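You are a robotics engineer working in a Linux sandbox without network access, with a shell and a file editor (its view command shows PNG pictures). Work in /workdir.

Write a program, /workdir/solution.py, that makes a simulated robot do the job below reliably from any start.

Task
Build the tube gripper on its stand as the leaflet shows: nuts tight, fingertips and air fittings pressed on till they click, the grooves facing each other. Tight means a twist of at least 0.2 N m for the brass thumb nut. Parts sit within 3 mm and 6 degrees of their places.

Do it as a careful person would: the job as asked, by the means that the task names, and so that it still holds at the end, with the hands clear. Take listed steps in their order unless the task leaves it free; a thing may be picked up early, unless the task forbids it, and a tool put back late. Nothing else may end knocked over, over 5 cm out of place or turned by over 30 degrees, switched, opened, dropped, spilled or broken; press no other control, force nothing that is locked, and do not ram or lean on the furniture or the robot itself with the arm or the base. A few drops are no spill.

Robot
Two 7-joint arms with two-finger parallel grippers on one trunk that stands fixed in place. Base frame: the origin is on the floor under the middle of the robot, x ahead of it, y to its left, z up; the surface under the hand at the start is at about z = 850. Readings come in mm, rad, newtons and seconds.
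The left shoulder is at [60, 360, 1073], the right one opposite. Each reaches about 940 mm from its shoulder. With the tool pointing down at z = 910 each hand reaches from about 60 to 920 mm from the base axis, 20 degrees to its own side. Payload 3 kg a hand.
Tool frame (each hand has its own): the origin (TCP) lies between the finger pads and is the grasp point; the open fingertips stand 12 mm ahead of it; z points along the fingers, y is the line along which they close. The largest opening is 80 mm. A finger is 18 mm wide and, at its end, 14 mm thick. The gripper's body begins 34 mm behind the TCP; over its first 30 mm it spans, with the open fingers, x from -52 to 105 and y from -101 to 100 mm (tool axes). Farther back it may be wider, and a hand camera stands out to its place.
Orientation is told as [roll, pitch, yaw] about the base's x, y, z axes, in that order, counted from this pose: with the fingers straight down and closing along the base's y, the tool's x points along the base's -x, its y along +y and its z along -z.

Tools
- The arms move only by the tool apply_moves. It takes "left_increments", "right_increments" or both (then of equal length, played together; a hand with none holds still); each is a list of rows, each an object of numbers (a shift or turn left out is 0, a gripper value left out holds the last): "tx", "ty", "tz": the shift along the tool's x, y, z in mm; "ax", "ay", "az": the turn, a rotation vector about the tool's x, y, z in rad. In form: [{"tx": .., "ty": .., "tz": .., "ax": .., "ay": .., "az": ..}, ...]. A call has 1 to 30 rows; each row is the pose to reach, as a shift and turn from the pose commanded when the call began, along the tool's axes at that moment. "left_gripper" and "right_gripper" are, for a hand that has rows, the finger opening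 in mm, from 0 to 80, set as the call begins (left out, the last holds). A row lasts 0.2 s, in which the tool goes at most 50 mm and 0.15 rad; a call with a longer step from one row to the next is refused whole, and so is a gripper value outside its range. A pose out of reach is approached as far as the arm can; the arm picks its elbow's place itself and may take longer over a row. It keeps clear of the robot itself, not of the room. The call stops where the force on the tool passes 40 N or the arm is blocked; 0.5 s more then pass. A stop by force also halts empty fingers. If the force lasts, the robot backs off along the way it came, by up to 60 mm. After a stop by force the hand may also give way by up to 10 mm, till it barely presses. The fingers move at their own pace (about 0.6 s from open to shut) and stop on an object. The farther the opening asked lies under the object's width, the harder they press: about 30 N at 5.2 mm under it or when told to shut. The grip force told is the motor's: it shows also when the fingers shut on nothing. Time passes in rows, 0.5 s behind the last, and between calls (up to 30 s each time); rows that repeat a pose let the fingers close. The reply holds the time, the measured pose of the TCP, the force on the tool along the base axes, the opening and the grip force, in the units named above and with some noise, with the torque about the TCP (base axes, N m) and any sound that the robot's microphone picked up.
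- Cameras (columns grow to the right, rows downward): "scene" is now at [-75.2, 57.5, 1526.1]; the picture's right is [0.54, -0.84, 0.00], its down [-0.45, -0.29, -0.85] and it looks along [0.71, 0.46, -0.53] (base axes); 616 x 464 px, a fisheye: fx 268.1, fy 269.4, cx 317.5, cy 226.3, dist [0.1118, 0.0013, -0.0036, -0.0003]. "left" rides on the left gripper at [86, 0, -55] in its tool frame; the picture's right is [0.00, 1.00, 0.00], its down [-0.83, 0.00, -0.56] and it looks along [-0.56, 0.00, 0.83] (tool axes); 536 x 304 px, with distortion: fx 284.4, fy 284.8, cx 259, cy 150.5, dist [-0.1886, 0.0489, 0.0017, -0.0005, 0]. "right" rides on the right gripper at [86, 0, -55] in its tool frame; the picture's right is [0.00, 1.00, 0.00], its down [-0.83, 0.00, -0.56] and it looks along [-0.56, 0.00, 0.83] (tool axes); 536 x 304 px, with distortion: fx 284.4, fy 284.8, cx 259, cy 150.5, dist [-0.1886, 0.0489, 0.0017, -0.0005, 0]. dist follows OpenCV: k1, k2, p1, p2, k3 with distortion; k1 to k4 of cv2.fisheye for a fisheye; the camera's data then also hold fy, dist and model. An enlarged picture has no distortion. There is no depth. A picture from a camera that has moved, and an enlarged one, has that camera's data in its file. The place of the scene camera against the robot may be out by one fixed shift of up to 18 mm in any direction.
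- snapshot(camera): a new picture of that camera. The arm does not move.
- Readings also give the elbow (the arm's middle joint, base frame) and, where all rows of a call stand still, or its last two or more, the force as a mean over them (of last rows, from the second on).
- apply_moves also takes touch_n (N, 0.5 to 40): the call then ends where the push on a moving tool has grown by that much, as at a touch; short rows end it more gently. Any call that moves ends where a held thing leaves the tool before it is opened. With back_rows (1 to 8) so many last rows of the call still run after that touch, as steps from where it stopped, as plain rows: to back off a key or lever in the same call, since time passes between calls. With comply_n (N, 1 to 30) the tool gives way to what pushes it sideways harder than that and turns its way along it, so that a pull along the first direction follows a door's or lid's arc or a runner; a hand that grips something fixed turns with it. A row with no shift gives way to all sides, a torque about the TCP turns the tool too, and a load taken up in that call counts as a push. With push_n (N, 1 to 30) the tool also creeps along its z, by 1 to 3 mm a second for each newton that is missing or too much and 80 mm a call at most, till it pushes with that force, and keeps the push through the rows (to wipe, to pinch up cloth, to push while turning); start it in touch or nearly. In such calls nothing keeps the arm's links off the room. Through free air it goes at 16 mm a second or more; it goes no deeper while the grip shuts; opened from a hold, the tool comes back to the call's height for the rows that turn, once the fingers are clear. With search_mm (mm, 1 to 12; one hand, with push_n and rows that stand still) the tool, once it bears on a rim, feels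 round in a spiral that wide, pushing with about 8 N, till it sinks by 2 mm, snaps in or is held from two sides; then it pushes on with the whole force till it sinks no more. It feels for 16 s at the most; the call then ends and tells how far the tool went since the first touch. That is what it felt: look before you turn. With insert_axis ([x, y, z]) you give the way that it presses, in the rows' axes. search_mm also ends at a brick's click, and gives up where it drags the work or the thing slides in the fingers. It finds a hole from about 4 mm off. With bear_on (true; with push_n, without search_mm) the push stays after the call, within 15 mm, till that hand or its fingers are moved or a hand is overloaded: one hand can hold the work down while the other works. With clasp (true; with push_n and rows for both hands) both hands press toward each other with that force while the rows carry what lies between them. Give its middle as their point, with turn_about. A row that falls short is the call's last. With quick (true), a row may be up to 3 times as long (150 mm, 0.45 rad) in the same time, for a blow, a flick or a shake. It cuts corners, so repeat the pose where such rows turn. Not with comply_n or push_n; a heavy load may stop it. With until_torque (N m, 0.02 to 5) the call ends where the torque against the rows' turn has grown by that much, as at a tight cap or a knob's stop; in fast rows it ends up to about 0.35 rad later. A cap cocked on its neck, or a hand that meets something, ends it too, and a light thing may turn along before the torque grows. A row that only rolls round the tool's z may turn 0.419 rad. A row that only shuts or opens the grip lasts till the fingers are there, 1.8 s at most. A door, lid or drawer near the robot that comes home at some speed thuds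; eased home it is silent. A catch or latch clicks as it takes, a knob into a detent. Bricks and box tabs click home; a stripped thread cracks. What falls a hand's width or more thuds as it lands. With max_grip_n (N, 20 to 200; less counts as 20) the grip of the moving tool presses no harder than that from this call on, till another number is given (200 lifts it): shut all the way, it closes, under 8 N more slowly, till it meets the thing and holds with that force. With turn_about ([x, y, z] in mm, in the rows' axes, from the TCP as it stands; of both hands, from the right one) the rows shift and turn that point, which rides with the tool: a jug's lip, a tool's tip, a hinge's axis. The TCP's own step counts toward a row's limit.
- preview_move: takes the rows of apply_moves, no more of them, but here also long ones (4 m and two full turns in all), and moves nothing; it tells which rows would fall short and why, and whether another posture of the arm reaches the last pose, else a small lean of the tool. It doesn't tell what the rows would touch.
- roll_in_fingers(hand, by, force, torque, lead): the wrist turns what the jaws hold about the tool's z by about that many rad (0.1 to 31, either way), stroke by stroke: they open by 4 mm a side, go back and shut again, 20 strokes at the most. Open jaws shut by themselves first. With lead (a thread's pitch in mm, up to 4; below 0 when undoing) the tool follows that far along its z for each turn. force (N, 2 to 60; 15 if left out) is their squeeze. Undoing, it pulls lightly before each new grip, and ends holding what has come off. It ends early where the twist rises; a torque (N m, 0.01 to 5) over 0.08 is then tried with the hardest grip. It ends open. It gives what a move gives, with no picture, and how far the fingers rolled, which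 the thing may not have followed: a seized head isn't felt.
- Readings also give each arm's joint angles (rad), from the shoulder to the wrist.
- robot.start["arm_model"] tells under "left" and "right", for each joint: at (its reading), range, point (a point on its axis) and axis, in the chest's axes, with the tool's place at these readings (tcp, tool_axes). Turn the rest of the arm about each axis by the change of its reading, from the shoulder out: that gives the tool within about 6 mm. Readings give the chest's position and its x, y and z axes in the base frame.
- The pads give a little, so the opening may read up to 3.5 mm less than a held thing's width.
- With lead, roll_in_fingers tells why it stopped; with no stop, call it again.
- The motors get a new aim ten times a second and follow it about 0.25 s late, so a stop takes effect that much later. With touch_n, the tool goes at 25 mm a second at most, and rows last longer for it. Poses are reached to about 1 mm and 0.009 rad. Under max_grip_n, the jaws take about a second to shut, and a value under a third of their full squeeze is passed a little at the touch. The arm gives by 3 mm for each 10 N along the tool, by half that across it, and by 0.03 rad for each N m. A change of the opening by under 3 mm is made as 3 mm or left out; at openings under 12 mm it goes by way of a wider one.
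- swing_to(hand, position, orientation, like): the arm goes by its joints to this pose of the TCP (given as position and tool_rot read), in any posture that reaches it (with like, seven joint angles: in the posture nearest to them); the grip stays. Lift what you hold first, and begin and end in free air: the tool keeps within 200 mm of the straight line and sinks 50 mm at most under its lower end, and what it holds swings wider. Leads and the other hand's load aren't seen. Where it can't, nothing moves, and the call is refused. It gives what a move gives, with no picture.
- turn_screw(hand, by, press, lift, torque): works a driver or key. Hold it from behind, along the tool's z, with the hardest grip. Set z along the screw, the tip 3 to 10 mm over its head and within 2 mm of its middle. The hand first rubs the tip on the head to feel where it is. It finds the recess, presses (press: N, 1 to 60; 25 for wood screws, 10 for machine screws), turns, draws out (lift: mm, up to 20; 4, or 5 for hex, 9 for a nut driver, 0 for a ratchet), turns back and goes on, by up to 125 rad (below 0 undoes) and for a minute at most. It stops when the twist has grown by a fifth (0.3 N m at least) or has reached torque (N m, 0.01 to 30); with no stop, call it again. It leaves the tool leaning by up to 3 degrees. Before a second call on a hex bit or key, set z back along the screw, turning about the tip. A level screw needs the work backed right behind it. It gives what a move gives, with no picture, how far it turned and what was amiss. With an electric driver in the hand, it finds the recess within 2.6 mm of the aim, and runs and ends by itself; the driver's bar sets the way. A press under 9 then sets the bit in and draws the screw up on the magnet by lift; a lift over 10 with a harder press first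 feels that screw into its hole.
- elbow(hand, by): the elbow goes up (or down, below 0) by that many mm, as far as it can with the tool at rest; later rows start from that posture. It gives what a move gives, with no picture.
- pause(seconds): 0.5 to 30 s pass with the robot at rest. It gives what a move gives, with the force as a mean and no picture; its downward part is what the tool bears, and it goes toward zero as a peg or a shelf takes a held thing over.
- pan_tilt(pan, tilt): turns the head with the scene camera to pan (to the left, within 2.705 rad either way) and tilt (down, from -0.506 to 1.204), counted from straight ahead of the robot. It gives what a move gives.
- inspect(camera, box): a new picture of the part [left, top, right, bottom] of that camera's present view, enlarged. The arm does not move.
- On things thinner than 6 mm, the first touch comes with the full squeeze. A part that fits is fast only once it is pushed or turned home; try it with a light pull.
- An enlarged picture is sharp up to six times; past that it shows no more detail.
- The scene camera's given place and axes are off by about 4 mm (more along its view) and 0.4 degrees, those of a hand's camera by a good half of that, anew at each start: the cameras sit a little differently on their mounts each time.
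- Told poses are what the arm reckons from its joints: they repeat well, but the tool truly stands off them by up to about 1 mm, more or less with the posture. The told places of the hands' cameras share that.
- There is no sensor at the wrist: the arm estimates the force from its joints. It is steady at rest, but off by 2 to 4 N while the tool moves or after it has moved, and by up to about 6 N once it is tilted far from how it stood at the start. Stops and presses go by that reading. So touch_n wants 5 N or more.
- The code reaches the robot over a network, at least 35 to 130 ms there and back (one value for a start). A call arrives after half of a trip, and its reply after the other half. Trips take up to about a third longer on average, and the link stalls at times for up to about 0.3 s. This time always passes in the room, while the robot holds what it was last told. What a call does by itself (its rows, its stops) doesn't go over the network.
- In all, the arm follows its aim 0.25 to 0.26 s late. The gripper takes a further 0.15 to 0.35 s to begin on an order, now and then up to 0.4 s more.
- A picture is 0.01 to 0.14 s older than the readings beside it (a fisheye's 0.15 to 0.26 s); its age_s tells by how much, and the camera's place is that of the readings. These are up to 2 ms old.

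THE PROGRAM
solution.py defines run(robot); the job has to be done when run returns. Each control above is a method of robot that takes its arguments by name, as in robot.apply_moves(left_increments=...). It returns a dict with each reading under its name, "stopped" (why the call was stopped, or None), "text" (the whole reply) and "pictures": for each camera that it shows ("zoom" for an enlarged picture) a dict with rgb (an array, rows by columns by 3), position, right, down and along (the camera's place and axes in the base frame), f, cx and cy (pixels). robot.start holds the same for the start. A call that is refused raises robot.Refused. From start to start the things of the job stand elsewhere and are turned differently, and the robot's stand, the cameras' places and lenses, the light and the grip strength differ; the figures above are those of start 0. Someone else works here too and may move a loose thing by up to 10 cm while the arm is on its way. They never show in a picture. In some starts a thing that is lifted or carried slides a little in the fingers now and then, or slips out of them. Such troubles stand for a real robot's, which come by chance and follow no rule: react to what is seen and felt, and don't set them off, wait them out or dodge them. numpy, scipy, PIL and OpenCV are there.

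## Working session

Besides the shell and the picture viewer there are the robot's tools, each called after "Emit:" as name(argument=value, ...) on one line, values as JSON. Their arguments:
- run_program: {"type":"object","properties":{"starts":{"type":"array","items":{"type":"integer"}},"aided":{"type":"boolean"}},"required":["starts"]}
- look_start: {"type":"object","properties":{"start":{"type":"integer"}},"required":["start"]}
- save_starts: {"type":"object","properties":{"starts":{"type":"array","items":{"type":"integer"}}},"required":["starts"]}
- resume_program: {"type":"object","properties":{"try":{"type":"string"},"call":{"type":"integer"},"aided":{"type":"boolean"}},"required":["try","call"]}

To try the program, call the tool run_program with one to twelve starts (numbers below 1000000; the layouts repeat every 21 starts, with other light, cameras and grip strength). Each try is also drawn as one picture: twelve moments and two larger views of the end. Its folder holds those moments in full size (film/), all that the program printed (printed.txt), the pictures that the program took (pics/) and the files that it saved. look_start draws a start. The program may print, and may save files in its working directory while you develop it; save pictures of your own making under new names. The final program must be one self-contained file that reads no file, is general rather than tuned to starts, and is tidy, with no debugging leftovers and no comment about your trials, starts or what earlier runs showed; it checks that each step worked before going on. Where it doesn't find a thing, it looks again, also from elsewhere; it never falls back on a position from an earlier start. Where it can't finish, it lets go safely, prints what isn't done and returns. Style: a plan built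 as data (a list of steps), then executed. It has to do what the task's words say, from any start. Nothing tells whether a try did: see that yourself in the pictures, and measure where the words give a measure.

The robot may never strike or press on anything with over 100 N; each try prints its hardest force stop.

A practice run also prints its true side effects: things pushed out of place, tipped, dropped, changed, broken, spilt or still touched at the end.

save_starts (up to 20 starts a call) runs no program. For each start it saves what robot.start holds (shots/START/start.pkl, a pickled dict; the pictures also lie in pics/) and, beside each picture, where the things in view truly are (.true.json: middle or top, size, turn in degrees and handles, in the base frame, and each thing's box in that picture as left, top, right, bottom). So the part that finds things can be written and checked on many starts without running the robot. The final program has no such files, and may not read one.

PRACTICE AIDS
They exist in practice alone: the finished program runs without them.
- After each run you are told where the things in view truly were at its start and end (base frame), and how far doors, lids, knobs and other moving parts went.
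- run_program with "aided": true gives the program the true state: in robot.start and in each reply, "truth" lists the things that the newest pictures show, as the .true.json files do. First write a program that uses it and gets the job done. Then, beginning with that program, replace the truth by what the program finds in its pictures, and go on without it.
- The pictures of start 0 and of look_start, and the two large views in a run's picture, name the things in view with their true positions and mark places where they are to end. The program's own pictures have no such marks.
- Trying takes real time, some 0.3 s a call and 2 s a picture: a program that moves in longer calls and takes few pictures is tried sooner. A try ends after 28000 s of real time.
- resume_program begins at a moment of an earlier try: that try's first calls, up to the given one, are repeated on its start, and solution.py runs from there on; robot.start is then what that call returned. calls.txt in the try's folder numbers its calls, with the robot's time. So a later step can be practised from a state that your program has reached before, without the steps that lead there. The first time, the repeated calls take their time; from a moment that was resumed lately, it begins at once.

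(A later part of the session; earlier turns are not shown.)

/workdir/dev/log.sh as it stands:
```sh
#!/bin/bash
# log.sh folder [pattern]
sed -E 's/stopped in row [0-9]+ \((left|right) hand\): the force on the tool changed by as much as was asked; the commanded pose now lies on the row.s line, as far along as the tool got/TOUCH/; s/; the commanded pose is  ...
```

```bash
cd /workdir; ls; ls runs 2>/dev/null | tail; W=200 dev/log.sh 028_start21 | awk '$1>=440' | head -120
```

```text
build.py
dev
pics
runs
shots
solution.py
src
start0
027_start35
027_start39
028_start21
028_start24
028_start26
028_start29
028_start30
028_start32
028_start33
028_start34
 449 723s nut thumb nut 0.75 score 47 at [795.4 94.9 940.5] up [0.01 -0.01 1. ] low 932.5 d [-0.08 -0.11 -1.22] [-0.1 -0.1 0. ] deg
 469 750s nut thumb nut 0.71 score 41 col 0.92 at [795.2 94.6 939.1] up [0.01 -0.01 1. ] low 931.0 d [-0.22 -0.29 -1.41] [-0. -0.1 0. ] deg
 489 780s nut thumb nut 0.70 score 40 at [795.2 94.6 939.1] up [0.01 -0.01 1. ] low 931.0 d [0.05 0.06 -0.07] [-0.1 0.1 -0. ] deg
 491 784s proof stopped in row 3 (left hand): the torque grew by the amount asked 0.21
 494 788s ===== left thumb nut
 494 788s likely thumb nut [(0.8, [801.0, -125.0]), (0.79, [801.0, -125.0]), (0.79, [801.0, -125.0]), (0.79, [801.0, -125.0])]
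 510 817s examine right thumb nut 0.78 score 54 col 0.80 at [797.6 -124.7 867.6] up [0.01 -0.01 1. ] low 859.5
 510 817s move right rest width 25.2 tcp in part [-0. 0. 18.] pick [-1. 20.] put [0. 30.] to [569. 0. 851.] up [0. 0. 1.] cpu 126 mem 184
 513 824s pregrasp thumb nut 0.75 score 48 at [797.6 -125.1 867. ] up [0.01 0.01 1. ] low 858.9 d [0.04 -0.44 -0.1 ] [-0.2 0.1 0. ] deg
 518 831s descent None [0.32 -0.41 0.6 ] gap 25.0 25.2
 520 834s SOUND heard: thud 'thud'
 520 834s ASTRAY (array([706.73, -76.61, 1003.8 ]),)
 531 847s examine right thumb nut 0.33 score -9 col 0.02 at [715.8 -70.6 886.9] up [0.84 -0.07 0.53] low 874.1 UNSURE
 538 856s likely thumb nut [(0.83, [799.0, -98.0]), (0.22, [938.0, 46.0]), (0.08, [684.0, 79.0])]
 548 868s examine right thumb nut 0.79 score 71 col 0.95 at [798.8 -98.8 867.6] up [-0. 0.01 -1. ] low 859.4
 548 868s move right rest width 25.2 tcp in part [0.2 0. -0.8] pick [-25. 75.] put [45. 90.] to [569. 8. 868.] up [0.94 0. -0.34] cpu 135 mem 190
 551 877s pregrasp thumb nut 0.80 score 57 col 0.90 at [799.9 -97.9 866.6] up [-0.01 -0. -1. ] low 858.4 d [1.07 0.88 -0.58] [-0. 0.1 0. ] deg
 556 883s descent None [0.08 -0.13 -0.22] gap 24.7 25.2
 558 889s ASTRAY (array([569.73, 8.18, 913.77]),)
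 559 890s SOUND heard: thud 'thud'
 560 895s SOUND heard: thud 'thud'
 563 901s swung right [-0.19 -0.58 -0.08 2.3 -0.04 1.42 -0.26]
 574 916s examine left thumb nut 0.30 score -13 col 0.02 at [568.4 10. 858.7] up [0.92 -0. 0.39] low 845.5 UNSURE
 581 925s likely thumb nut [(0.22, [938.0, 46.0]), (0.01, [849.0, -139.0])]
 581 925s no viewpoints [937.56 45.58 859.69]
 581 925s likely thumb nut [(0.22, [938.0, 46.0]), (0.01, [849.0, -139.0])]
 617 971s swung left [-0.2 -0.58 -0.08 2.3 -0.04 1.42 -0.26]
 648 998s survey [773.43 152.92 859. ] 0.57 104854
 648 998s likely thumb nut [(0.28, [905.0, 52.0]), (0.19, [736.0, -148.0]), (0.15, [853.0, -139.0]), (0.04, [683.0, 76.0])]
 648 998s no viewpoints [905.39 52.2 859.21]
 648 998s likely thumb nut [(0.28, [905.0, 52.0]), (0.19, [736.0, -148.0]), (0.15, [853.0, -139.0]), (0.04, [683.0, 76.0])]
 659 1013s examine right thumb nut 0.43 score 3 col 0.07 at [717.2 -143.5 861.8] up [0.74 -0.01 0.68] low 849.8 UNSURE
 659 1013s likely thumb nut [(0.28, [905.0, 52.0]), (0.04, [683.0, 76.0]), (0.01, [850.0, -137.0]), (0.0, [973.0, -8.0])]
 673 1039s examine left thumb nut 0.25 score -22 col 0.02 at [692.3 84.1 870.8] up [-1. -0. 0.09] low 857.9 UNSURE
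 673 1039s likely thumb nut [(0.28, [905.0, 52.0]), (0.07, [679.0, 77.0]), (0.01, [850.0, -137.0]), (0.0, [973.0, -8.0])]
 678 1052s swung left [-0.2 -0.58 -0.07 2.3 -0.04 1.42 -0.26]
 690 1070s examine right thumb nut 0.43 score 4 col 0.02 at [833.5 -148.1 870.5] up [1. 0. 0.] low 857.9 UNSURE
 690 1070s likely thumb nut [(0.07, [679.0, 77.0]), (0.01, [851.0, -140.0]), (0.01, [973.0, -8.0]), (0.01, [905.0, 52.0])]
 690 1070s no viewpoints [972.51 -7.65 860.96]
 758 1143s survey [772.69 151.49 859. ] 0.62 106080
 758 1143s likely thumb nut [(0.2, [683.0, 79.0])]
 761 1153s swung right [-0.2 -0.58 -0.08 2.3 -0.04 1.42 -0.25]
 772 1169s examine left thumb nut 0.26 score -15 col 0.03 at [686.9 94.2 871.3] up [1. 0. -0.06] low 858.2 UNSURE
 772 1169s likely thumb nut [(0.01, [681.0, 76.0])]
 772 1169s FAILED left thumb nut
Stopped: found no thumb nut that a hand could take
Not done: left thumb nut, right fingertip, left fingertip, right air fitting, left air fitting, right jaw sensor, left jaw sensor
```

```bash
cd /workdir; wc -l src/*.py; cat src/80_job.py
```

```text
   18 src/00_head.py
   74 src/10_geometry.py
   10 src/15_consts.py
   69 src/20_view.py
   35 src/25_stereo.py
  107 src/30_shape.py
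  104 src/32_models.py
  133 src/40_fit.py
   61 src/50_chain.py
  124 src/55_arm.py
  125 src/60_terrain.py
  121 src/62_kinds.py
  149 src/64_planner.py
  264 src/70_scout.py
  415 src/80_job.py
 1809 total
# ---------------------------------------------------------------- handling the parts

TOUCH, HARDEST = 7.0, 33.0  # N
TWIST = 0.22  # N m
STROKE = 1.8  # rad by which the hand turns a nut between two grips


@dataclass(eq=False)
class Step:
    name: str
    kind: Kind
    place: np.ndarray  # in the stand's frame
    fix: str = ""  # "screw" or "press", if the part has to be made fast
    early_from: np.ndarray = None  # if given, the part that lies there is only brought into the open for now

    @property
    def early(self):
        return self.early_from is not None


class Job(Workplace):
    def early_steps(self):
        """Steps for the parts that seem to lie where the growing gripper may wall them in, or where they are in the hand's way."""
        steps = []
        for step in {step.kind.name: step for step in PLAN[1:]}.values():
            for merit, spot in self.likely_spots(step.kind):
                behind, aside, _ = spot - self.work[:3, 3]
                awkward = (abs(aside) < 190 and 20 < behind < 220) or self.in_the_way(step.kind, spot)
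                if merit > 0.4 and awkward and all(norm(spot - other.early_from) > 15 for other in steps):
                    steps.append(replace(step, name=f"{step.kind.name} into the open", early_from=spot))
        return steps

    def in_the_way(self, kind, middle):
        """Whether this is a sensor that stands right before the stand, where the hand may have to lean with an air fitting."""
        behind, aside, _ = middle - self.work[:3, 3]
        return kind is SENSOR and middle[2] > BOARD + 11 and abs(aside) < 70 and -170 < behind < -50

    def do(self, step):
        """Get a part to where the step wants it and make it fast, starting over whenever something turns out otherwise."""
        shape, hint = step.kind.shape, step.early_from
        for arm in self.arms:
            arm.clicked, arm.misses = False, []
        for _ in range(16):
            try:
                if self.work_lost:
                    self.find_work()
                pose = self.advance(step, hint)
                hint = put(pose, shape.middle)
                if self.arrived(step, pose):
                    return self.remap(hint) if step.early else self.finish(step)
            except Astray as astray:
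                say('ASTRAY', astray.args)  # dev
                hint = self.terrain.under(astray.args[0], shape.radius / 2)
            except Blocked:
                say('BLOCKED'); checkpoint(self, 'blocked')  # dev
                if any(arm.holding for arm in self.arms):
                    raise
        raise Stuck(f"could not fit the {step.kind.name}")

    def advance(self, step, hint):
        """Find a part for the step and bring it one move nearer to its place; gives its pose then."""
        kind, place = step.kind, self.work @ step.place
        if hint is not None and norm((hint - put(place, kind.shape.middle))[:2]) < 15 and self.check_seat(step):
            return self.work @ step.place
        for pose in self.sightings(kind, hint):
            if self.arrived(step, pose):
                return pose
            move = choose_move(self.arms, self.terrain, kind, pose, place, self.free_spots(kind), step.early)
            if move is not None:
                show_move(kind, move)  # dev
                return self.carry_out(step, move)
            say('NO MOVE'); checkpoint(self, 'nomove', step, pose)  # dev
            if np.isfinite(seat_costs(self.arms, self.terrain, kind, place).min()):
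                for way in self.ways_out(kind, pose):
                    with suppress(Blocked):
                        return self.slide(kind, pose, way)
            for spot in (put(pose, kind.shape.middle), place[:3, 3]):
                self.remap(spot)

    def ways_out(self, kind, pose):
        """Shifts along the ground for a part that no hand can take: first those that lead to where one can."""
        ways = self.terrain.open_ways(put(pose, kind.shape.corners), 20 + kind.shape.radius / 2, self.front)[:6]
        return sorted(ways, key=lambda way: np.isinf(take_costs(self.arms, self.terrain, kind, moved(pose, 1.5 * way)).min()))

    def arrived(self, step, pose):
        """Whether a part at this pose is in the step's place or, for an early step, where the finished gripper leaves it easy to take."""
        if not step.early:
            return self.seated(step, pose)
        self.map_ground(FINISHED)
        cost = (take_costs(self.arms, self.terrain, step.kind, pose) + step.kind.grasps[2]).min()
        self.map_ground()
        say('future cost', cost)  # dev
        return cost < 3 and not self.in_the_way(step.kind, put(pose, step.kind.shape.middle))

    def finish(self, step):
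        """Make the seated part fast, and count it as a piece of the work."""
        if step.fix == "screw":
            self.tighten(step)
        if step.fix == "press":
            self.press(step)
        self.built = self.built.joined(step.kind.shape, step.place)
        self.map_ground()

    def carry_out(self, step, move):
        """Make the move, or put the part back if it cannot be made; gives the part's pose then."""
        self.take(step.kind, move)
        with suppress(Blocked):
            if not move.final:
                return self.put_down(step.kind, move, move.target)
            if self.install(step, move):
                return self.work @ step.place
        say('PUT BACK')  # dev
        move.arm.misses.append(move.target @ move.grasp)
        return self.put_back(step.kind, move)

    def seated(self, step, pose):
        """Whether a part at this pose is in the step's place, made fast or not."""
        kind, off = step.kind, inv(self.work @ step.place) @ pose
        shift = put(off, kind.shape.middle) - kind.shape.middle
        turn = np.arccos(min(off[2, 2], 1)) if kind.round else norm(turn_of(off))
        return norm(shift - np.clip(shift[2], 0, kind.proud) * Z_AXIS) < 2.5 and turn < 0.1

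    def take(self, kind, move):
        """Look at the part once more from just above it, and grip it."""
        arm, shape, pose = move.arm, kind.shape, move.source
        tool, middle = pose @ move.grasp, put(pose, shape.middle)
        over = unit(Z_AXIS - tool[2, 1] * tool[:3, 1]) * max(put(pose, shape.corners)[:, 2].max() - tool[2, 3] + 20, 20)
        self.travel(arm, moved(tool, over), jaws=move.width + SPARE)
        views = [self.look(arm, middle, shape.radius + 8)]
        guesses = nudged(shape, pose, 3 * np.eye(3)[:2])
        fit = best_fit(shape, guesses, views, slack=(2, 2, 1.5, 0.01, 0.01, 0.1), reaches=FINE)
        show('pregrasp', kind, fit, views, pose)  # dev
        arm.misses.append(tool)
        if fit.share * fit.hue < 0.42:
            raise Astray(middle)
        tool = fit.pose @ move.grasp
        arm.settle(moved(tool, over))
        arm.follow([tool], 5, touch_n=TOUCH)
        miss = (inv(tool) @ arm.pose)[:3, 3]
        if norm(miss) < 2.5:
            arm.jaws(0)
        say('descent', arm.reading['stopped'], miss, 'gap', arm.gap, move.width)  # dev
        move.grasp = move.grasp @ frame(miss * (1, 0, 1))
        if not arm.holding or abs(arm.gap - move.width) > 4:
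            self.let_go(kind, move)
            raise Astray(middle)
        arm.misses.pop()

    def check_grasp(self, kind, move):
        """Correct the grasp to how the camera shows the part in the hand now."""
        check_hold(move.arm)
        tool, shape = move.arm.pose, kind.shape
        pose = tool @ inv(move.grasp)
        views = [self.look(move.arm, put(pose, shape.middle), shape.radius + 5)]
        _, y, z = tool[:3, :3].T
        firm = moved(pose, np.outer((-1.5, 0, 1.5, 3), z))
        slipped = [*moved(pose, np.outer((-3, 4.5, 6, 7.5, 9, 10.5), z)), *nudged(shape, pose, turns=[0.08 * y, 0.16 * y])]
        fit, other = (best_fit(shape, guesses, views, slack=(0.6, 1, 0.8, 0.02, 0.035, 0.02), axes=tool[:3, :3], reaches=FINE[1:]) for guesses in (firm, slipped))
        if other.share > fit.share + 0.08:
            fit = other
        show('in hand', kind, fit, views, pose)  # dev
        if fit.sure:
            move.grasp = inv(fit.pose) @ tool

    def put_down(self, kind, move, pose):
        """Set the part down at that pose and let go; gives its pose then."""
        self.travel(move.arm, moved(pose @ move.grasp, 15 * Z_AXIS), put(inv(move.grasp), kind.shape.points))
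        self.check_grasp(kind, move)
        move.arm.follow([pose @ move.grasp], 3, touch_n=TOUCH)
        return self.let_go(kind, move)

    def put_back(self, kind, move):
        """Set the part down where it was taken or, failing that, on a free spot; gives its pose then."""
        poses = np.concatenate([kind.resting(round_the_clock(8) @ move.source, spot) for spot in self.free_spots(kind)] + [move.source[None]])
        tools = poses @ move.grasp
        costs = strain(move.arm, tools, self.terrain) + np.maximum(-self.terrain.headroom(tools, move.width, TIGHT), 0)
        for pose in (move.source, *poses[np.argsort(costs)[:4]]):
            with suppress(Blocked):
                return self.put_down(kind, move, pose)
        raise Stuck(f"could not put the {kind.name} down")

    def let_go(self, kind, move):
        """Open the hand and lift it clear; gives the part's pose."""
        arm = move.arm
        pose = arm.pose @ inv(move.grasp)
        arm.jaws(move.width + SPARE)
        arm.lift(max(put(pose, kind.shape.corners)[:, 2].max() - arm.pose[2, 3], 0) + 25)
        return pose

    def hover(self, kind, pose, spot, way, gap):
        """Bring the fingertips, gap apart, over a spot at the part, from which they can go on along the way; gives the arm and its pose there."""
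        choice = choose_touch(self.arms, self.terrain, spot, pose[:3, 2], way)
        if choice is None:
            raise Blocked(f"could not get at the {kind.name}")
        arm, tool = choice
        self.travel(arm, moved(tool, ((kind.top(pose) - spot)[2] + 12) * Z_AXIS), jaws=gap)
        return arm, tool

    def touch(self, kind, pose, way, gap):
        """Put the fingertips, gap apart, on top of the part, so that they can follow it along the way; gives the arm."""
        arm, tool = self.hover(kind, pose, kind.top(pose), way, gap)
        arm.settle(moved(tool, 6 * Z_AXIS))
        felt = arm.follow([moved(tool, -(kind.proud + 7) * Z_AXIS)], 2, touch_n=TOUCH)
        say('touch', arm.side, felt, (arm.pose - tool)[:3, 3], 'slant', np.degrees(np.arccos(min(1, -tool[2, 2]))), 'heading', np.degrees(heading(-tool[:3, 0])), arm.push)  # dev
        if not felt or arm.pose[2, 3] > tool[2, 3] + 4:
            arm.misses.append(tool)
            arm.lift(30)
            raise Astray(put(pose, kind.shape.middle))
        return arm

    def slide(self, kind, pose, way):
        """Slide a part that no hand can take along the way, a small one under the fingertips and a large one before them; gives its pose then."""
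        if kind.shape.radius < 25:
            arm = self.touch(kind, pose, way, 7)
            arm.follow([moved(arm.pose, way)], 3, push_n=TOUCH)
        else:
            arm, tool = self.hover(kind, pose, kind.behind(pose, way), way, 0)
            arm.follow([tool, moved(tool, way), moved(tool, 0.9 * way)], 4, touch_n=2 * TOUCH)
        say('dragged', way, arm.reading['stopped'])  # dev
        arm.lift(kind.shape.radius / 2 + 20)
        return moved(pose, 0.7 * way)

    def sight_work(self, view):
        """Correct the pose of the work from this view; tells whether it is about where it was."""
        guesses = nudged(self.built, on_board(self.work), 2 * np.eye(3)[:2])
        fit = best_fit(self.built, guesses, [view], slack=(2, 2, 0.6, 0.001, 0.001, 0.02), reaches=FINE[:-1])
        show('work', replace(STAND, shape=self.built), fit, [view], self.work)  # dev
        if fit.sure:
            self.work = fit.pose
            self.map_ground()
        return fit.sure

    def install(self, step, move):
        """Set the held part in its place and let go; tells whether it went in, and still holds it if not."""
        kind, arm = step.kind, move.arm
        place = inv(self.work) @ move.target
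        for _ in range(3):
            home = self.line_up(kind, move, place)
            if home is None:
                return False
            checkpoint(self, 'over', step, move, None, home)  # dev
            if self.lower(kind, arm, home):
                self.let_go(kind, move)
                if step.fix == "press" or self.shows_seated(step, arm):
                    return True
                raise Astray(put(move.target, kind.shape.middle))
        return False

    def line_up(self, kind, move, place):
        """Sight the work past the held part and bring the part over its place; gives the hand's pose with the part home, if it can take it."""
        arm, shape, held = move.arm, kind.shape, inv(move.grasp)
        load, target = put(held, shape.points), self.work @ place
        aside = 0.8 * shape.radius * np.sign(put(held, shape.middle)[1] + 1e-3) * Y_AXIS
        beside = moved(target @ move.grasp @ frame(aside), (kind.entry + 10) * Z_AXIS)
        beside[2, 3] -= min(self.terrain.headroom(beside[None], move.width, ROOMY, load)[0], 0)
        self.travel(arm, beside, load)
        view = arm.look(put(target, kind.entry * Z_AXIS), max(45, shape.radius))
        view.blinds += shape.solids_at(arm.pose @ held)
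        if not self.sight_work(view):
            self.work_lost = True
            return None
        arm.follow([moved(self.work @ place @ move.grasp, (arm.pose - target @ move.grasp)[2, 3] * Z_AXIS)], 15)
        self.check_grasp(kind, move)
        home = self.work @ place @ move.grasp
        say('room', self.terrain.headroom(moved(home, 2.5 * circle(8)), move.width, 0).max())  # dev
        if self.terrain.headroom(moved(home, 2.5 * circle(8)), move.width, 0).max() < -kind.proud - 3:
            return None
        arm.settle(moved(home, (kind.entry + 3) * Z_AXIS))
        return home

    def lower(self, kind, arm, home):
        """Lower the hand towards home, feeling round if the part rests on a rim; tells whether it went in."""
        def is_in():
            check_hold(arm)
            return arm.pose[2, 3] - home[2, 3] < max(kind.proud + 2.5, 4.5)

        arm.follow([moved(home, -2 * Z_AXIS)], 2, touch_n=TOUCH)
        say('lower', arm.reading['stopped'], (arm.pose - home)[:3, 3], arm.reading[arm.side + '_wrist_force'])  # dev
        if not is_in():
            arm.rows([np.eye(4)] * 3, push_n=11, search_mm=4, insert_axis=(-arm.pose[2, :3]).tolist())
            say('search', (arm.pose - home)[:3, 3], arm.reading['text'].split(']')[-1].replace('\n', ' | ')[:250])  # dev
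        return is_in()

    def shows_seated(self, step, arm):
        """Whether the arm's camera shows a part in the step's place."""
        kind, shape = step.kind, step.kind.shape
        seat = moved(step.place, kind.proud * Z_AXIS)
        view = arm.look(put(self.work @ seat, shape.middle), max(45, shape.radius + 10))
        pads, view.blinds = view.blinds, view.blinds + shape.solids_at(self.work @ seat)
        self.sight_work(view)
        view.blinds, seat = pads + self.built.solids_at(self.work), self.work @ seat
        guesses = nudged(shape, seat, [2 * Z_AXIS, 4 * Z_AXIS])
        fit = best_fit(shape, guesses, [view], slack=(0.3, 0.3, 2, 0.03, 0.03, 0.03), reaches=FINE[1:])
        show('seat', step.kind, fit, [view], self.work @ step.place)  # dev
        return fit.sure and self.seated(step, fit.pose)

    def check_seat(self, step):
        """Whether a look from either of two sides shows a part in the step's place."""
        shape = step.kind.shape
        arm, other_side = self.approach(put(self.work @ step.place, shape.middle), shape.radius, 175 + 1.3 * shape.radius, WIDE)
        if arm is None:
            return False
        if self.shows_seated(step, arm):
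            return True
        self.travel(arm, other_side)
        return self.shows_seated(step, arm)

    def press(self, step):
        """Push the part home under the shut fingertips, harder and harder, till it clicks."""
        kind = step.kind
        for _ in range(3):
            if any(arm.clicked for arm in self.arms):
                return
            arm = self.touch(kind, moved(self.work @ step.place, kind.proud * Z_AXIS), -kind.proud * Z_AXIS, 0)
            arm.misses.append(arm.pose)
            top = arm.pose  # dev
            for _ in range(14):
                if arm.clicked or arm.push > HARDEST or arm.rows([frame(-2 * arm.pose[2, :3])] * 3):
                    break
                say('push', (arm.pose - top)[:3, 3], arm.reading[arm.side + '_wrist_force'], arm.reading.get('heard'))  # dev
            arm.lift(45)
        if not any(arm.clicked for arm in self.arms) and not self.check_seat(step):
            raise Astray(put(self.work @ step.place, kind.shape.middle))

    def tighten(self, step):
        """Turn the nut down, in strokes that keep the hand clear of the finger, till it sinks no more and stands the twist."""
        shape, place = step.kind.shape, self.work @ step.place
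        starts = place @ frame(20 * Z_AXIS) @ round_the_clock(2) @ spin(Y_AXIS, np.pi) @ spin(Z_AXIS, -STROKE / 2)
        sweep = spin(Z_AXIS, np.linspace(0, STROKE, 7))
        arm, start = min(product(self.arms, starts), key=lambda option: strain(option[0], option[1] @ sweep, self.terrain).max()
                         + 5 * (self.terrain.headroom(option[1] @ sweep, 25, TIGHT).min() < 0) + norm(option[0].pose - option[1]) / 200)
        self.travel(arm, moved(start, 25 * Z_AXIS), jaws=34)
        arm.follow([start], 4, touch_n=TOUCH)
        pose = moved(place, step.kind.proud * Z_AXIS)
        for count in range(12):
            arm.settle(start)
            views = [arm.look(put(pose, shape.middle), 22)]
            guesses = nudged(shape, pose, [1.5 * Z_AXIS] + [4 * Z_AXIS] * (count == 0))
            fit = best_fit(shape, guesses, views, slack=(0.02, 1, 2, 0.01, 0.01, 0.01), axes=start[:3, :3], reaches=FINE[1:])
            show('nut', step.kind, fit, views, pose)  # dev
            if not fit.sure:
                break
            sunk, pose = pose[2, 3] - fit.pose[2, 3], fit.pose
            down = count > 0 and sunk < 0.45 and pose[2, 3] - place[2, 3] < 2.5
            if down and any(self.stroke(arm, pace=0.1, until_torque=TWIST) for _ in range(4)):
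                return arm.lift(30)
            for _ in range(4):
                self.stroke(arm)
        arm.misses.append(start)
        arm.lift(30)
        raise Astray(put(place, shape.middle))

    def stroke(self, arm, **options):
        """Grip the nut, turn it, let go and turn back; tells whether the turn was stopped."""
        start = arm.pose
        arm.jaws(0)
        stopped = arm.roll(STROKE, **options)
        if options: say('proof', stopped, turn_of(inv(start) @ arm.pose)[2])  # dev
        arm.jaws(34)
        arm.roll(turn_of(inv(arm.pose) @ start)[2])
        return stopped

    def clear_off(self):
        """Set down whatever a hand still holds, and bring both hands home."""
        for arm in self.arms:
            with suppress(Stuck, self.robot.Refused):
                if arm.holding:
                    arm.follow([moved(arm.pose, (TABLE - arm.pose[2, 3]) * Z_AXIS)], 5, touch_n=TOUCH)
                    arm.jaws(arm.gap + SPARE)
                self.park(arm)


def on_body(x, y, z, turn=0):
    """A place told in the body's frame, in the frame of the stand."""
    return frame((x, y - 3.5, z + 16.5), turn * Z_AXIS)


PLAN = [
    Step("body on the stand", BODY, on_body(0, 0, 0)),
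    Step("right finger", FINGER_KIND, on_body(11, 16, 46.8)),
    Step("left finger", FINGER_KIND, on_body(-11, 16, 46.8, np.pi)),
    Step("right thumb nut", NUT, on_body(58, 16, 56), "screw"),
    Step("left thumb nut", NUT, on_body(-58, 16, 56), "screw"),
    Step("right fingertip", TIP, on_body(13.1, 16, 89), "press"),
    Step("left fingertip", TIP, on_body(-13.1, 16, 89, np.pi), "press"),
    Step("right air fitting", FITTING, on_body(18, -26, 9), "press"),
    Step("left air fitting", FITTING, on_body(-18, -26, 9), "press"),
    Step("right jaw sensor", SENSOR, on_body(54, -26, 4)),
    Step("left jaw sensor", SENSOR, on_body(-54, -26, 4)),
]
FINISHED = reduce(lambda shape, step: shape.joined(step.kind.shape, step.place), PLAN, STAND.shape)


def run(robot):
    robot = Counted(robot)  # dev
    job, left = Job(robot), list(PLAN)
    try:
        job.prepare()
        left = job.early_steps() + left
        while left:
            checkpoint(job, 'step', len(PLAN) - len(left))  # dev
            say('=====', left[0].name)  # dev
            try:
                job.do(left[0])
            except Stuck:
                say('FAILED', left[0].name)  # dev
                if not left[0].early:
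                    raise
                job.clear_off()
            left.pop(0)
    except (Stuck, robot.Refused) as trouble:
        print("Stopped:", trouble)
        checkpoint(job, 'stuck'); keep('stuck', job)  # dev
    job.clear_off()
    print("Not done: " + ", ".join(step.name for step in left) if left else "The gripper is built.")
```

```bash
cd /workdir; cat src/00_head.py src/10_geometry.py src/15_consts.py src/20_view.py src/25_stereo.py src/50_chain.py src/55_arm.py
```

```text
"""Builds the tube gripper on its stand.

The hand cameras map the bench by stereo and find each part by fitting a model of its edges. A planner picks the arm and
the grasp, and puts a part down on the way where it has to be turned or passed on. Lengths are in mm, angles in rad.
"""
from contextlib import suppress
from dataclasses import dataclass, replace
from functools import cached_property, reduce
from itertools import islice, product

import cv2
import numpy as np
from numpy.lib.stride_tricks import sliding_window_view
from numpy.linalg import inv, norm
from scipy import ndimage
from scipy.linalg import block_diag
from scipy.spatial import ConvexHull, cKDTree
from scipy.spatial.transform import Rotation
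# ---------------------------------------------------------------- poses (4 x 4 matrices, mm)

DOWN = np.diag([-1.0, 1.0, -1.0])
X_AXIS, Y_AXIS, Z_AXIS = np.eye(3)


def frame(shift=(0, 0, 0), turn=(0, 0, 0)):
    """The pose with this shift and rotation vector; stacks of either give a stack of poses."""
    shift, turn = np.broadcast_arrays(np.asarray(shift, float), np.asarray(turn, float))
    pose = np.zeros(shift.shape[:-1] + (4, 4))
    pose[..., :3, :3] = Rotation.from_rotvec(turn.reshape(-1, 3).copy()).as_matrix().reshape(shift.shape[:-1] + (3, 3))
    pose[..., :3, 3] = shift
    pose[..., 3, 3] = 1
    return pose


def spin(axis, angle):
    return frame(turn=np.multiply.outer(angle, axis))


def from_axes(x, y, z, origin=(0, 0, 0)):
    u, _, vt = np.linalg.svd(np.column_stack([x, y, z]))
    pose = frame(origin)
    pose[:3, :3] = u @ vt
    return pose


def from_reading(position, angles):
    return from_axes(*(Rotation.from_euler("xyz", angles).as_matrix() @ DOWN).T, position)


def to_angles(pose):
    return Rotation.from_matrix(pose[:3, :3] @ DOWN).as_euler("xyz")


def put(pose, points):
    """Points (n x 3, or one) carried by a pose or by each of a stack of poses."""
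    points = np.asarray(points, float)
    origin = pose[..., None, :3, 3] if points.ndim > 1 else pose[..., :3, 3]
    return points @ np.swapaxes(pose[..., :3, :3], -1, -2) + origin


def turn_of(pose):
    turns = Rotation.from_matrix(pose[..., :3, :3].reshape(-1, 3, 3)).as_rotvec()
    return turns.reshape(pose.shape[:-2] + (3,))


def moved(pose, shift):
    """The pose shifted along the base axes."""
    return frame(shift) @ pose


def unit(vectors):
    vectors = np.asarray(vectors, float)
    return vectors / np.maximum(norm(vectors, axis=-1, keepdims=True), 1e-9)


def between(a, b, share):
    """The pose (or poses) that share of the way from a to b."""
    step = inv(a) @ b
    return a @ frame(np.multiply.outer(share, step[:3, 3]), np.multiply.outer(share, turn_of(step)))


def heading(vector):
    return np.arctan2(vector[1], vector[0])


def tipped_to(pose, own_axis, direction):
    """The pose turned about its origin, by the shortest way, till own_axis lies along direction."""
    axis = pose[:3, :3] @ own_axis
    cross = np.cross(axis, direction)
    result = spin(unit(cross), np.arctan2(norm(cross), axis @ direction)) @ pose
    result[:3, 3] = pose[:3, 3]
    return result
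COLOURS = {  # lowest and highest hue (degrees), saturation and value
    "orange": ((5, 0.5, 0.15), (31, 1, 1)),
    "yellow": ((31, 0.45, 0.1), (85, 1, 1)),
    "green": ((120, 0.13, 0.15), (190, 0.7, 0.8)),
    "blue": ((200, 0.34, 0.1), (240, 1, 1)),
    "metal": ((0, 0, 0.2), (360, 0.3, 1)),
    "dark": ((0, 0, 0), (360, 0.4, 0.55)),
}
TABLE, BOARD = 851.0, 859.0  # heights of the bench and of the kit's board, as the arms reckon them
CAMERA = from_axes((0, 1, 0), (-0.8268, 0, -0.5625), (-0.5625, 0, 0.8268), (85.7, 0, -55.2))  # in the tool's frame
# ---------------------------------------------------------------- pictures

class View:
    """A picture without distortion, its camera's pose, and the solids (the hand's own fingers) that hide part of it."""

    def __init__(self, picture, correction=np.eye(4), blinds=()):
        self.pose = from_axes(picture["right"], picture["down"], picture["along"], picture["position"]) @ correction
        self.focal, self.centre = picture["f"], np.array([picture["cx"], picture["cy"]])
        self.size = np.array(picture["rgb"].shape[1::-1])
        self.image = cv2.GaussianBlur(np.uint8(picture["rgb"]), (0, 0), 0.7)
        self.blinds = blinds

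    @property
    def eye(self):
        return self.pose[:3, 3]

    def pixels(self, points):
        local = (points - self.eye) @ self.pose[:3, :3]
        return self.focal * local[..., :2] / np.maximum(local[..., 2:], 1) + self.centre

    def scale(self, points):
        """Pixels to the millimetre at these points."""
        return self.focal / np.maximum((points - self.eye) @ self.pose[:3, 2], 1)

    def rays(self, pixels):
        return (pixels - self.centre) / self.focal @ self.pose[:3, :2].T + self.pose[:3, 2]

    def on_level(self, pixels, height):
        rays = self.rays(pixels)
        return self.eye + rays * ((height - self.eye[2]) / rays[..., 2])[..., None]

    def shows(self, points):
        pixels = self.pixels(points)
        return ((pixels > 4) & (pixels < self.size - 5)).all(-1) & ~hidden(points, self.eye, self.blinds)

    def colours(self, pixels):
        if not len(pixels):
            return np.zeros(pixels.shape[:-1] + (3,), np.float32)
        grid = pixels.astype(np.float32).reshape(len(pixels), -1, 2)
        found = cv2.remap(self.image, grid, None, cv2.INTER_LINEAR, borderMode=cv2.BORDER_REPLICATE)
        return np.float32(found).reshape(pixels.shape[:-1] + (3,))


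def hull(corners):
    """The planes (outward normal, offset) of the convex solid round these corners."""
    planes = ConvexHull(corners).equations
    return planes[np.unique(planes.round(3), axis=0, return_index=True)[1]]


def hidden(points, eye, solids):
    """Which points the eye cannot see because one of the convex solids is in the way; both may be stacked."""
    result = np.zeros(points.shape[:-1], bool)
    for planes in solids:
        here = points @ planes[:, :3].T + planes[:, 3] + 0.1
        there = (eye @ planes[:, :3].T + planes[:, 3] + 0.1)[..., None, :]
        cut = here / (here - there + 1e-9)
        enters = np.where(here > 0, np.where(there < 0, cut, 2), 0).max(-1)
        leaves = np.where((there > 0) & (here <= 0), cut, 1).min(-1)
        result |= enters < leaves
    return result


def coloured(rgb, name):
    """Which of these colours go by that name."""
    if not rgb.size:
        return np.zeros(rgb.shape[:-1], bool)
    hsv = cv2.cvtColor(np.float32(rgb).reshape(-1, 1, 3) / 255, cv2.COLOR_RGB2HSV).reshape(rgb.shape)
    low, high = COLOURS[name]
    return ((hsv >= low) & (hsv <= high)).all(-1)
def cloud_of(views, near, far):
    """Points and colours on the edges seen in the first view, by a sweep of planes from near to far through all views."""
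    main, others = views[0], views[1:]
    corners = np.float32([(0, 0), (1, 0), (1, 1), (0, 1)]) * main.size

    def detail(view):
        tone = np.log(np.float32(view.image) + 25)
        return tone - cv2.GaussianBlur(tone, (0, 0), 2.5)

    def energy(image):
        return cv2.transform(image * image, np.ones((1, 3)))

    own = detail(main)
    strength = cv2.blur(energy(own), (7, 7))
    rows, columns = np.nonzero(energy(own) > np.maximum(2e-3, 0.8 * strength))
    base = max(norm(view.eye - main.eye) for view in others)
    nearness = np.arange(1 / far, 1 / near, 0.6 / (base * main.focal))
    costs = np.zeros((len(nearness), len(rows)), np.float32)
    for view in others:
        other = detail(view)
        for cost, depth in zip(costs, 1 / nearness):
            warp = cv2.getPerspectiveTransform(np.float32(corners), np.float32(view.pixels(main.eye + depth * main.rays(corners))))
            seen = cv2.warpPerspective(other, warp, tuple(main.size), flags=cv2.INTER_LINEAR | cv2.WARP_INVERSE_MAP)
            cost += np.minimum(cv2.blur(energy(seen - own), (7, 7))[rows, columns] / (strength[rows, columns] + 4e-4), 1) / len(others)
    best, index = np.clip(costs.argmin(0), 1, len(nearness) - 2), np.arange(len(rows))
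    before, at, after = (costs[best + step, index] for step in (-1, 0, 1))
    costs[np.clip(best + np.arange(-3, 4)[:, None], 0, len(nearness) - 1), index] = 1
    sure = (at < 0.2) & (at < 0.5 * costs.min(0) - 0.02) & (at < before) & (at < after)
    level = best + 0.5 * (before - after) / np.maximum(before - 2 * at + after, 1e-6)
    points = main.eye + main.rays(np.column_stack([columns, rows])) / np.interp(level, np.arange(len(nearness)), nearness)[:, None]
    sure &= main.shows(points) & (points[:, 2] > TABLE - 10)
    for reach, least, among in ((5, 6, sure), (20, 30, points[:, 2] > TABLE + 80)):
        among = among & sure
        sure[among] = cKDTree(points[sure]).query_ball_point(points[among], reach / main.scale(points[among]), return_length=True) >= least
    return points[sure], main.image[rows[sure], columns[sure]]
# ---------------------------------------------------------------- arm kinematics

class Chain:
    """One arm's joints, from the model that the robot tells at the start."""

    REST = np.array([0.0, 0.1, 0.0, 2.0, 0.0, 1.1, 0.0])
    PULL = np.array([0.3, 0.0, 1.0, 0.0, 0.15, 0.0, 0.0])
    BENT_ELBOW, BENT_WRIST = 0.62, -0.3

    def __init__(self, model, chest):
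        self.at = np.array(model["at"])
        self.low, self.high = np.array(model["range"]).T
        self.low[[3, 5]] = self.BENT_ELBOW, self.BENT_WRIST
        self.points = put(chest, model["point"])
        self.axes = unit(model["axis"]) @ chest[:3, :3].T
        self.tool = chest @ from_axes(*model["tool_axes"], model["tcp"])
        self.shoulder = self.points[0]
        self.crosses = np.cross(np.eye(3), self.axes[:, None])

    def forward(self, angles):
        """Tool poses, joint points and joint axes for a stack of joint angles."""
        carry = np.tile(np.eye(4), (len(angles), 1, 1))
        points, axes = [], []
        for joint, cross in enumerate(self.crosses):
            points.append(put(carry, self.points[joint]))
            axes.append(carry[:, :3, :3] @ self.axes[joint])
            change = (angles[:, joint] - self.at[joint])[:, None, None]
            step = np.tile(np.eye(4), (len(angles), 1, 1))
            step[:, :3, :3] += np.sin(change) * cross + (1 - np.cos(change)) * (cross @ cross)
            step[:, :3, 3] = self.points[joint] - step[:, :3, :3] @ self.points[joint]
            carry = carry @ step
        return carry @ self.tool, np.stack(points, 1), np.stack(axes, 1)

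    def wrist(self, angles):
        """Points along the wrist and the forearm, which bulges to one side, for a stack of joint angles."""
        _, points, axes = self.forward(angles)
        along = [points[:, 5] + share * (points[:, 3] - points[:, 5]) for share in (0, 0.3, 0.6)]
        return np.stack(along + [point - 70 * axes[:, 5] for point in along[:2]], 1)

    def solve(self, targets):
        """Elbow-up joint angles for a stack of tool poses, and their room to the joint limits (< 0: out of reach)."""
        angles = np.tile(self.REST, (len(targets), 1))
        away = targets[:, :3, 3] - self.shoulder
        angles[:, 0] = np.arctan2(away[:, 1], away[:, 0]) * self.axes[0, 2]
        for _ in range(24):
            tools, points, axes = self.forward(angles)
            twist = np.swapaxes(tools[:, :3, :3], 1, 2) @ targets[:, :3, :3]
            twist = np.arctan2(twist[:, 1, 0] - twist[:, 0, 1], twist[:, 0, 0] + twist[:, 1, 1])
            angles[:, 6] += twist * np.sign((axes[:, 6] * tools[:, :3, 2]).sum(1))
            error = np.hstack([(targets - tools)[:, :3, 3] / 300, np.cross(tools[:, :3, 2], targets[:, :3, 2])])
            jacobian = np.concatenate([np.cross(axes, tools[:, None, :3, 3] - points) / 300, axes], 2)
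            pull = 0.4 * self.PULL * (self.REST - angles)
            gram = np.swapaxes(jacobian, 1, 2) @ jacobian + 1e-3 * np.eye(6)
            rest = error - (pull[:, None] @ jacobian)[:, 0]
            step = pull + (jacobian @ np.linalg.solve(gram, rest[..., None]))[..., 0]
            angles += step / np.maximum(1, np.abs(step).max(1, keepdims=True) / 0.4)
            angles[:, :6] = np.clip(angles[:, :6], self.low[:6], self.high[:6])
        middle = (self.low[6] + self.high[6]) / 2
        angles[:, 6] = (angles[:, 6] - middle + np.pi) % (2 * np.pi) - np.pi + middle
        room = np.minimum(angles - self.low, self.high - angles).min(1)
        return angles, np.where(norm(error, axis=1) < 0.008, room, -1.0)
# ---------------------------------------------------------------- one arm with its hand and camera

class Arm:
    def __init__(self, robot, side):
        start = robot.start
        self.robot, self.side, self.reading = robot, side, start
        self.chain = Chain(start["arm_model"][side], from_axes(*start["chest axes"], start["chest position"]))
        self.lens = start["pictures"][side]
        self.offset, self.correction = np.zeros(3), np.eye(4)
        self.clicked, self.misses = False, []  # in the present step: whether a click was heard, and the poses at which something failed
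        self.home = from_reading((420, np.sign(self.chain.shoulder[1]) * 470, 1200), (0, 0, 0))

    @property
    def pose(self):
        return from_reading(self.offset + self.reading[self.side + "_position"], self.reading[self.side + "_tool_rot"])

    @property
    def gap(self):
        return self.reading[self.side + "_finger_gap"]

    @property
    def joints(self):
        return np.array(self.reading[self.side + "_joint angles"])

    @property
    def push(self):
        """The force with which the hand bears down."""
        return self.reading[self.side + "_wrist_force"][2]

    @property
    def holding(self):
        return self.gap > 4 and self.reading[self.side + "_grasp_force"] > 10

    def at(self, pose, within):
        """Whether the hand is within so many mm of the pose, and turned to match."""
        miss = inv(self.pose) @ pose
        return norm(miss[:3, 3]) < within and norm(turn_of(miss)) < within / 50

    def rows(self, steps, jaws=None, **options):
        """Play one call of steps, each a pose in the tool's present frame; tells why it was stopped, if it was."""
        rows = [dict(zip(("tx", "ty", "tz", "ax", "ay", "az"), [*step[:3, 3].tolist(), *turn_of(step).tolist()])) for step in steps]
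        if jaws is not None:
            options[self.side + "_gripper"] = float(np.clip(jaws, 0, 80))
        self.reading = self.robot.apply_moves(**{self.side + "_increments": rows}, **options)
        self.clicked |= any(sound in self.reading["text"].partition("heard:")[2] for sound in ("snap", "click"))
        return self.reading["stopped"]

    def follow(self, poses, stride=40, **options):
        """Go through the poses along straight lines, stride mm a row."""
        route = [self.pose]
        for pose in poses:
            step = inv(route[-1]) @ pose
            count = int(max(norm(step[:3, 3]) / stride, norm(turn_of(step)) / 0.13)) + 1
            route.extend(between(route[-1], pose, np.arange(1, count + 1) / count))
        route = np.array(route + route[-1:])
        for first in range(0, len(route) - 1, 22):
            stopped = self.rows(inv(route[first]) @ route[first + 1:first + 23], **options)
            if stopped:
                return stopped

    def settle(self, pose):
        """Go to a pose near by, and make up for what the arm falls short of it."""
        for _ in range(3):
            if self.follow([pose], 15) or self.at(pose, 0.3):
                break

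    def lift(self, height):
        self.follow([moved(self.pose, height * Z_AXIS)], 15)

    def jaws(self, gap):
        self.rows([np.eye(4)] * 3, gap)

    def roll(self, angle, pace=0.38, **options):
        """Turn the hand about its own axis, by pace a row."""
        count = int(abs(angle) / pace) + 1
        return self.rows(spin(Z_AXIS, angle * np.arange(1, count + 1) / count), **options)

    def swing(self, pose):
        """Go to the pose by the joints, which also brings them back to their easiest posture."""
        like = self.chain.solve(pose[None])[0][0]
        if np.abs(self.joints - like).max() > 0.4 or not self.at(pose, 10):
            with suppress(self.robot.Refused):
                self.robot.swing_to(hand=self.side, position=pose[:3, 3].tolist(), orientation=to_angles(pose).tolist(), like=like.tolist())
            self.reading = self.robot.pause(seconds=0.5)
            say('swung', self.side, self.joints)  # dev

    def unlock(self):
        """Bend the elbow again if it has been stretched straight."""
        if self.joints[3] < 0.45:
            say('HOP unlock', self.joints)  # dev
            self.swing(moved(self.pose, 40 * unit(self.chain.shoulder - self.pose[:3, 3]) + 15 * Z_AXIS))

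    def picture(self, middle, zoom):
        """An enlarged picture of the camera's view about that pixel."""
        size = np.array(self.lens["rgb"].shape[1::-1])
        half = size / 2 / np.clip(zoom, 1, 6)
        middle = np.clip(middle, half, size - half)
        box = np.concatenate([middle - half, middle + half]).round().astype(int).tolist()
        picture = self.robot.inspect(camera=self.side, box=box)["pictures"]["zoom"]
        self.offset = self.offset + picture["position"] - put(self.pose, CAMERA[:3, 3])
        return View(picture, self.correction, pads_shape(self.gap).solids_at(self.pose))

    def look(self, point, radius):
        """An enlarged picture of what lies within radius of the point."""
        local = put(inv(self.pose @ CAMERA @ self.correction), point)
        flat = local[:2] / local[2]
        bend = 1 + self.lens["dist"][0] * (flat @ flat) + self.lens["dist"][1] * (flat @ flat) ** 2
        middle = self.lens["f"] * bend * flat + (self.lens["cx"], self.lens["cy"])
        return self.picture(middle, self.lens["rgb"].shape[0] / 2 / (self.lens["f"] * radius / local[2]))

    def calibrate(self):
        """Find how the camera sits on its mount from where it sees the hand's own pads; tells whether it saw them well."""
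        self.correction = np.eye(4)
        self.jaws(80)
        views = [self.look(put(self.pose, (0, side * 45, 1)), 16) for side in (-1, 1)]
        for view in views:
            view.pose, view.blinds = CAMERA, ()
        pads = pads_shape(self.gap)
        guesses = frame(np.array(list(product((-4.5, -1.5, 1.5, 4.5), (-4.5, -1.5, 1.5, 4.5), range(-9, 10, 3)))) @ CAMERA[:3, :3].T)
        fit = best_fit(pads, guesses, views, slack=(3, 3, 3, 0.003, 0.003, 0.003))
        say('calibrate', fit.share)  # dev
        if fit.sure:
            self.correction = inv(fit.pose @ CAMERA) @ CAMERA
        return fit.share > 0.72
```

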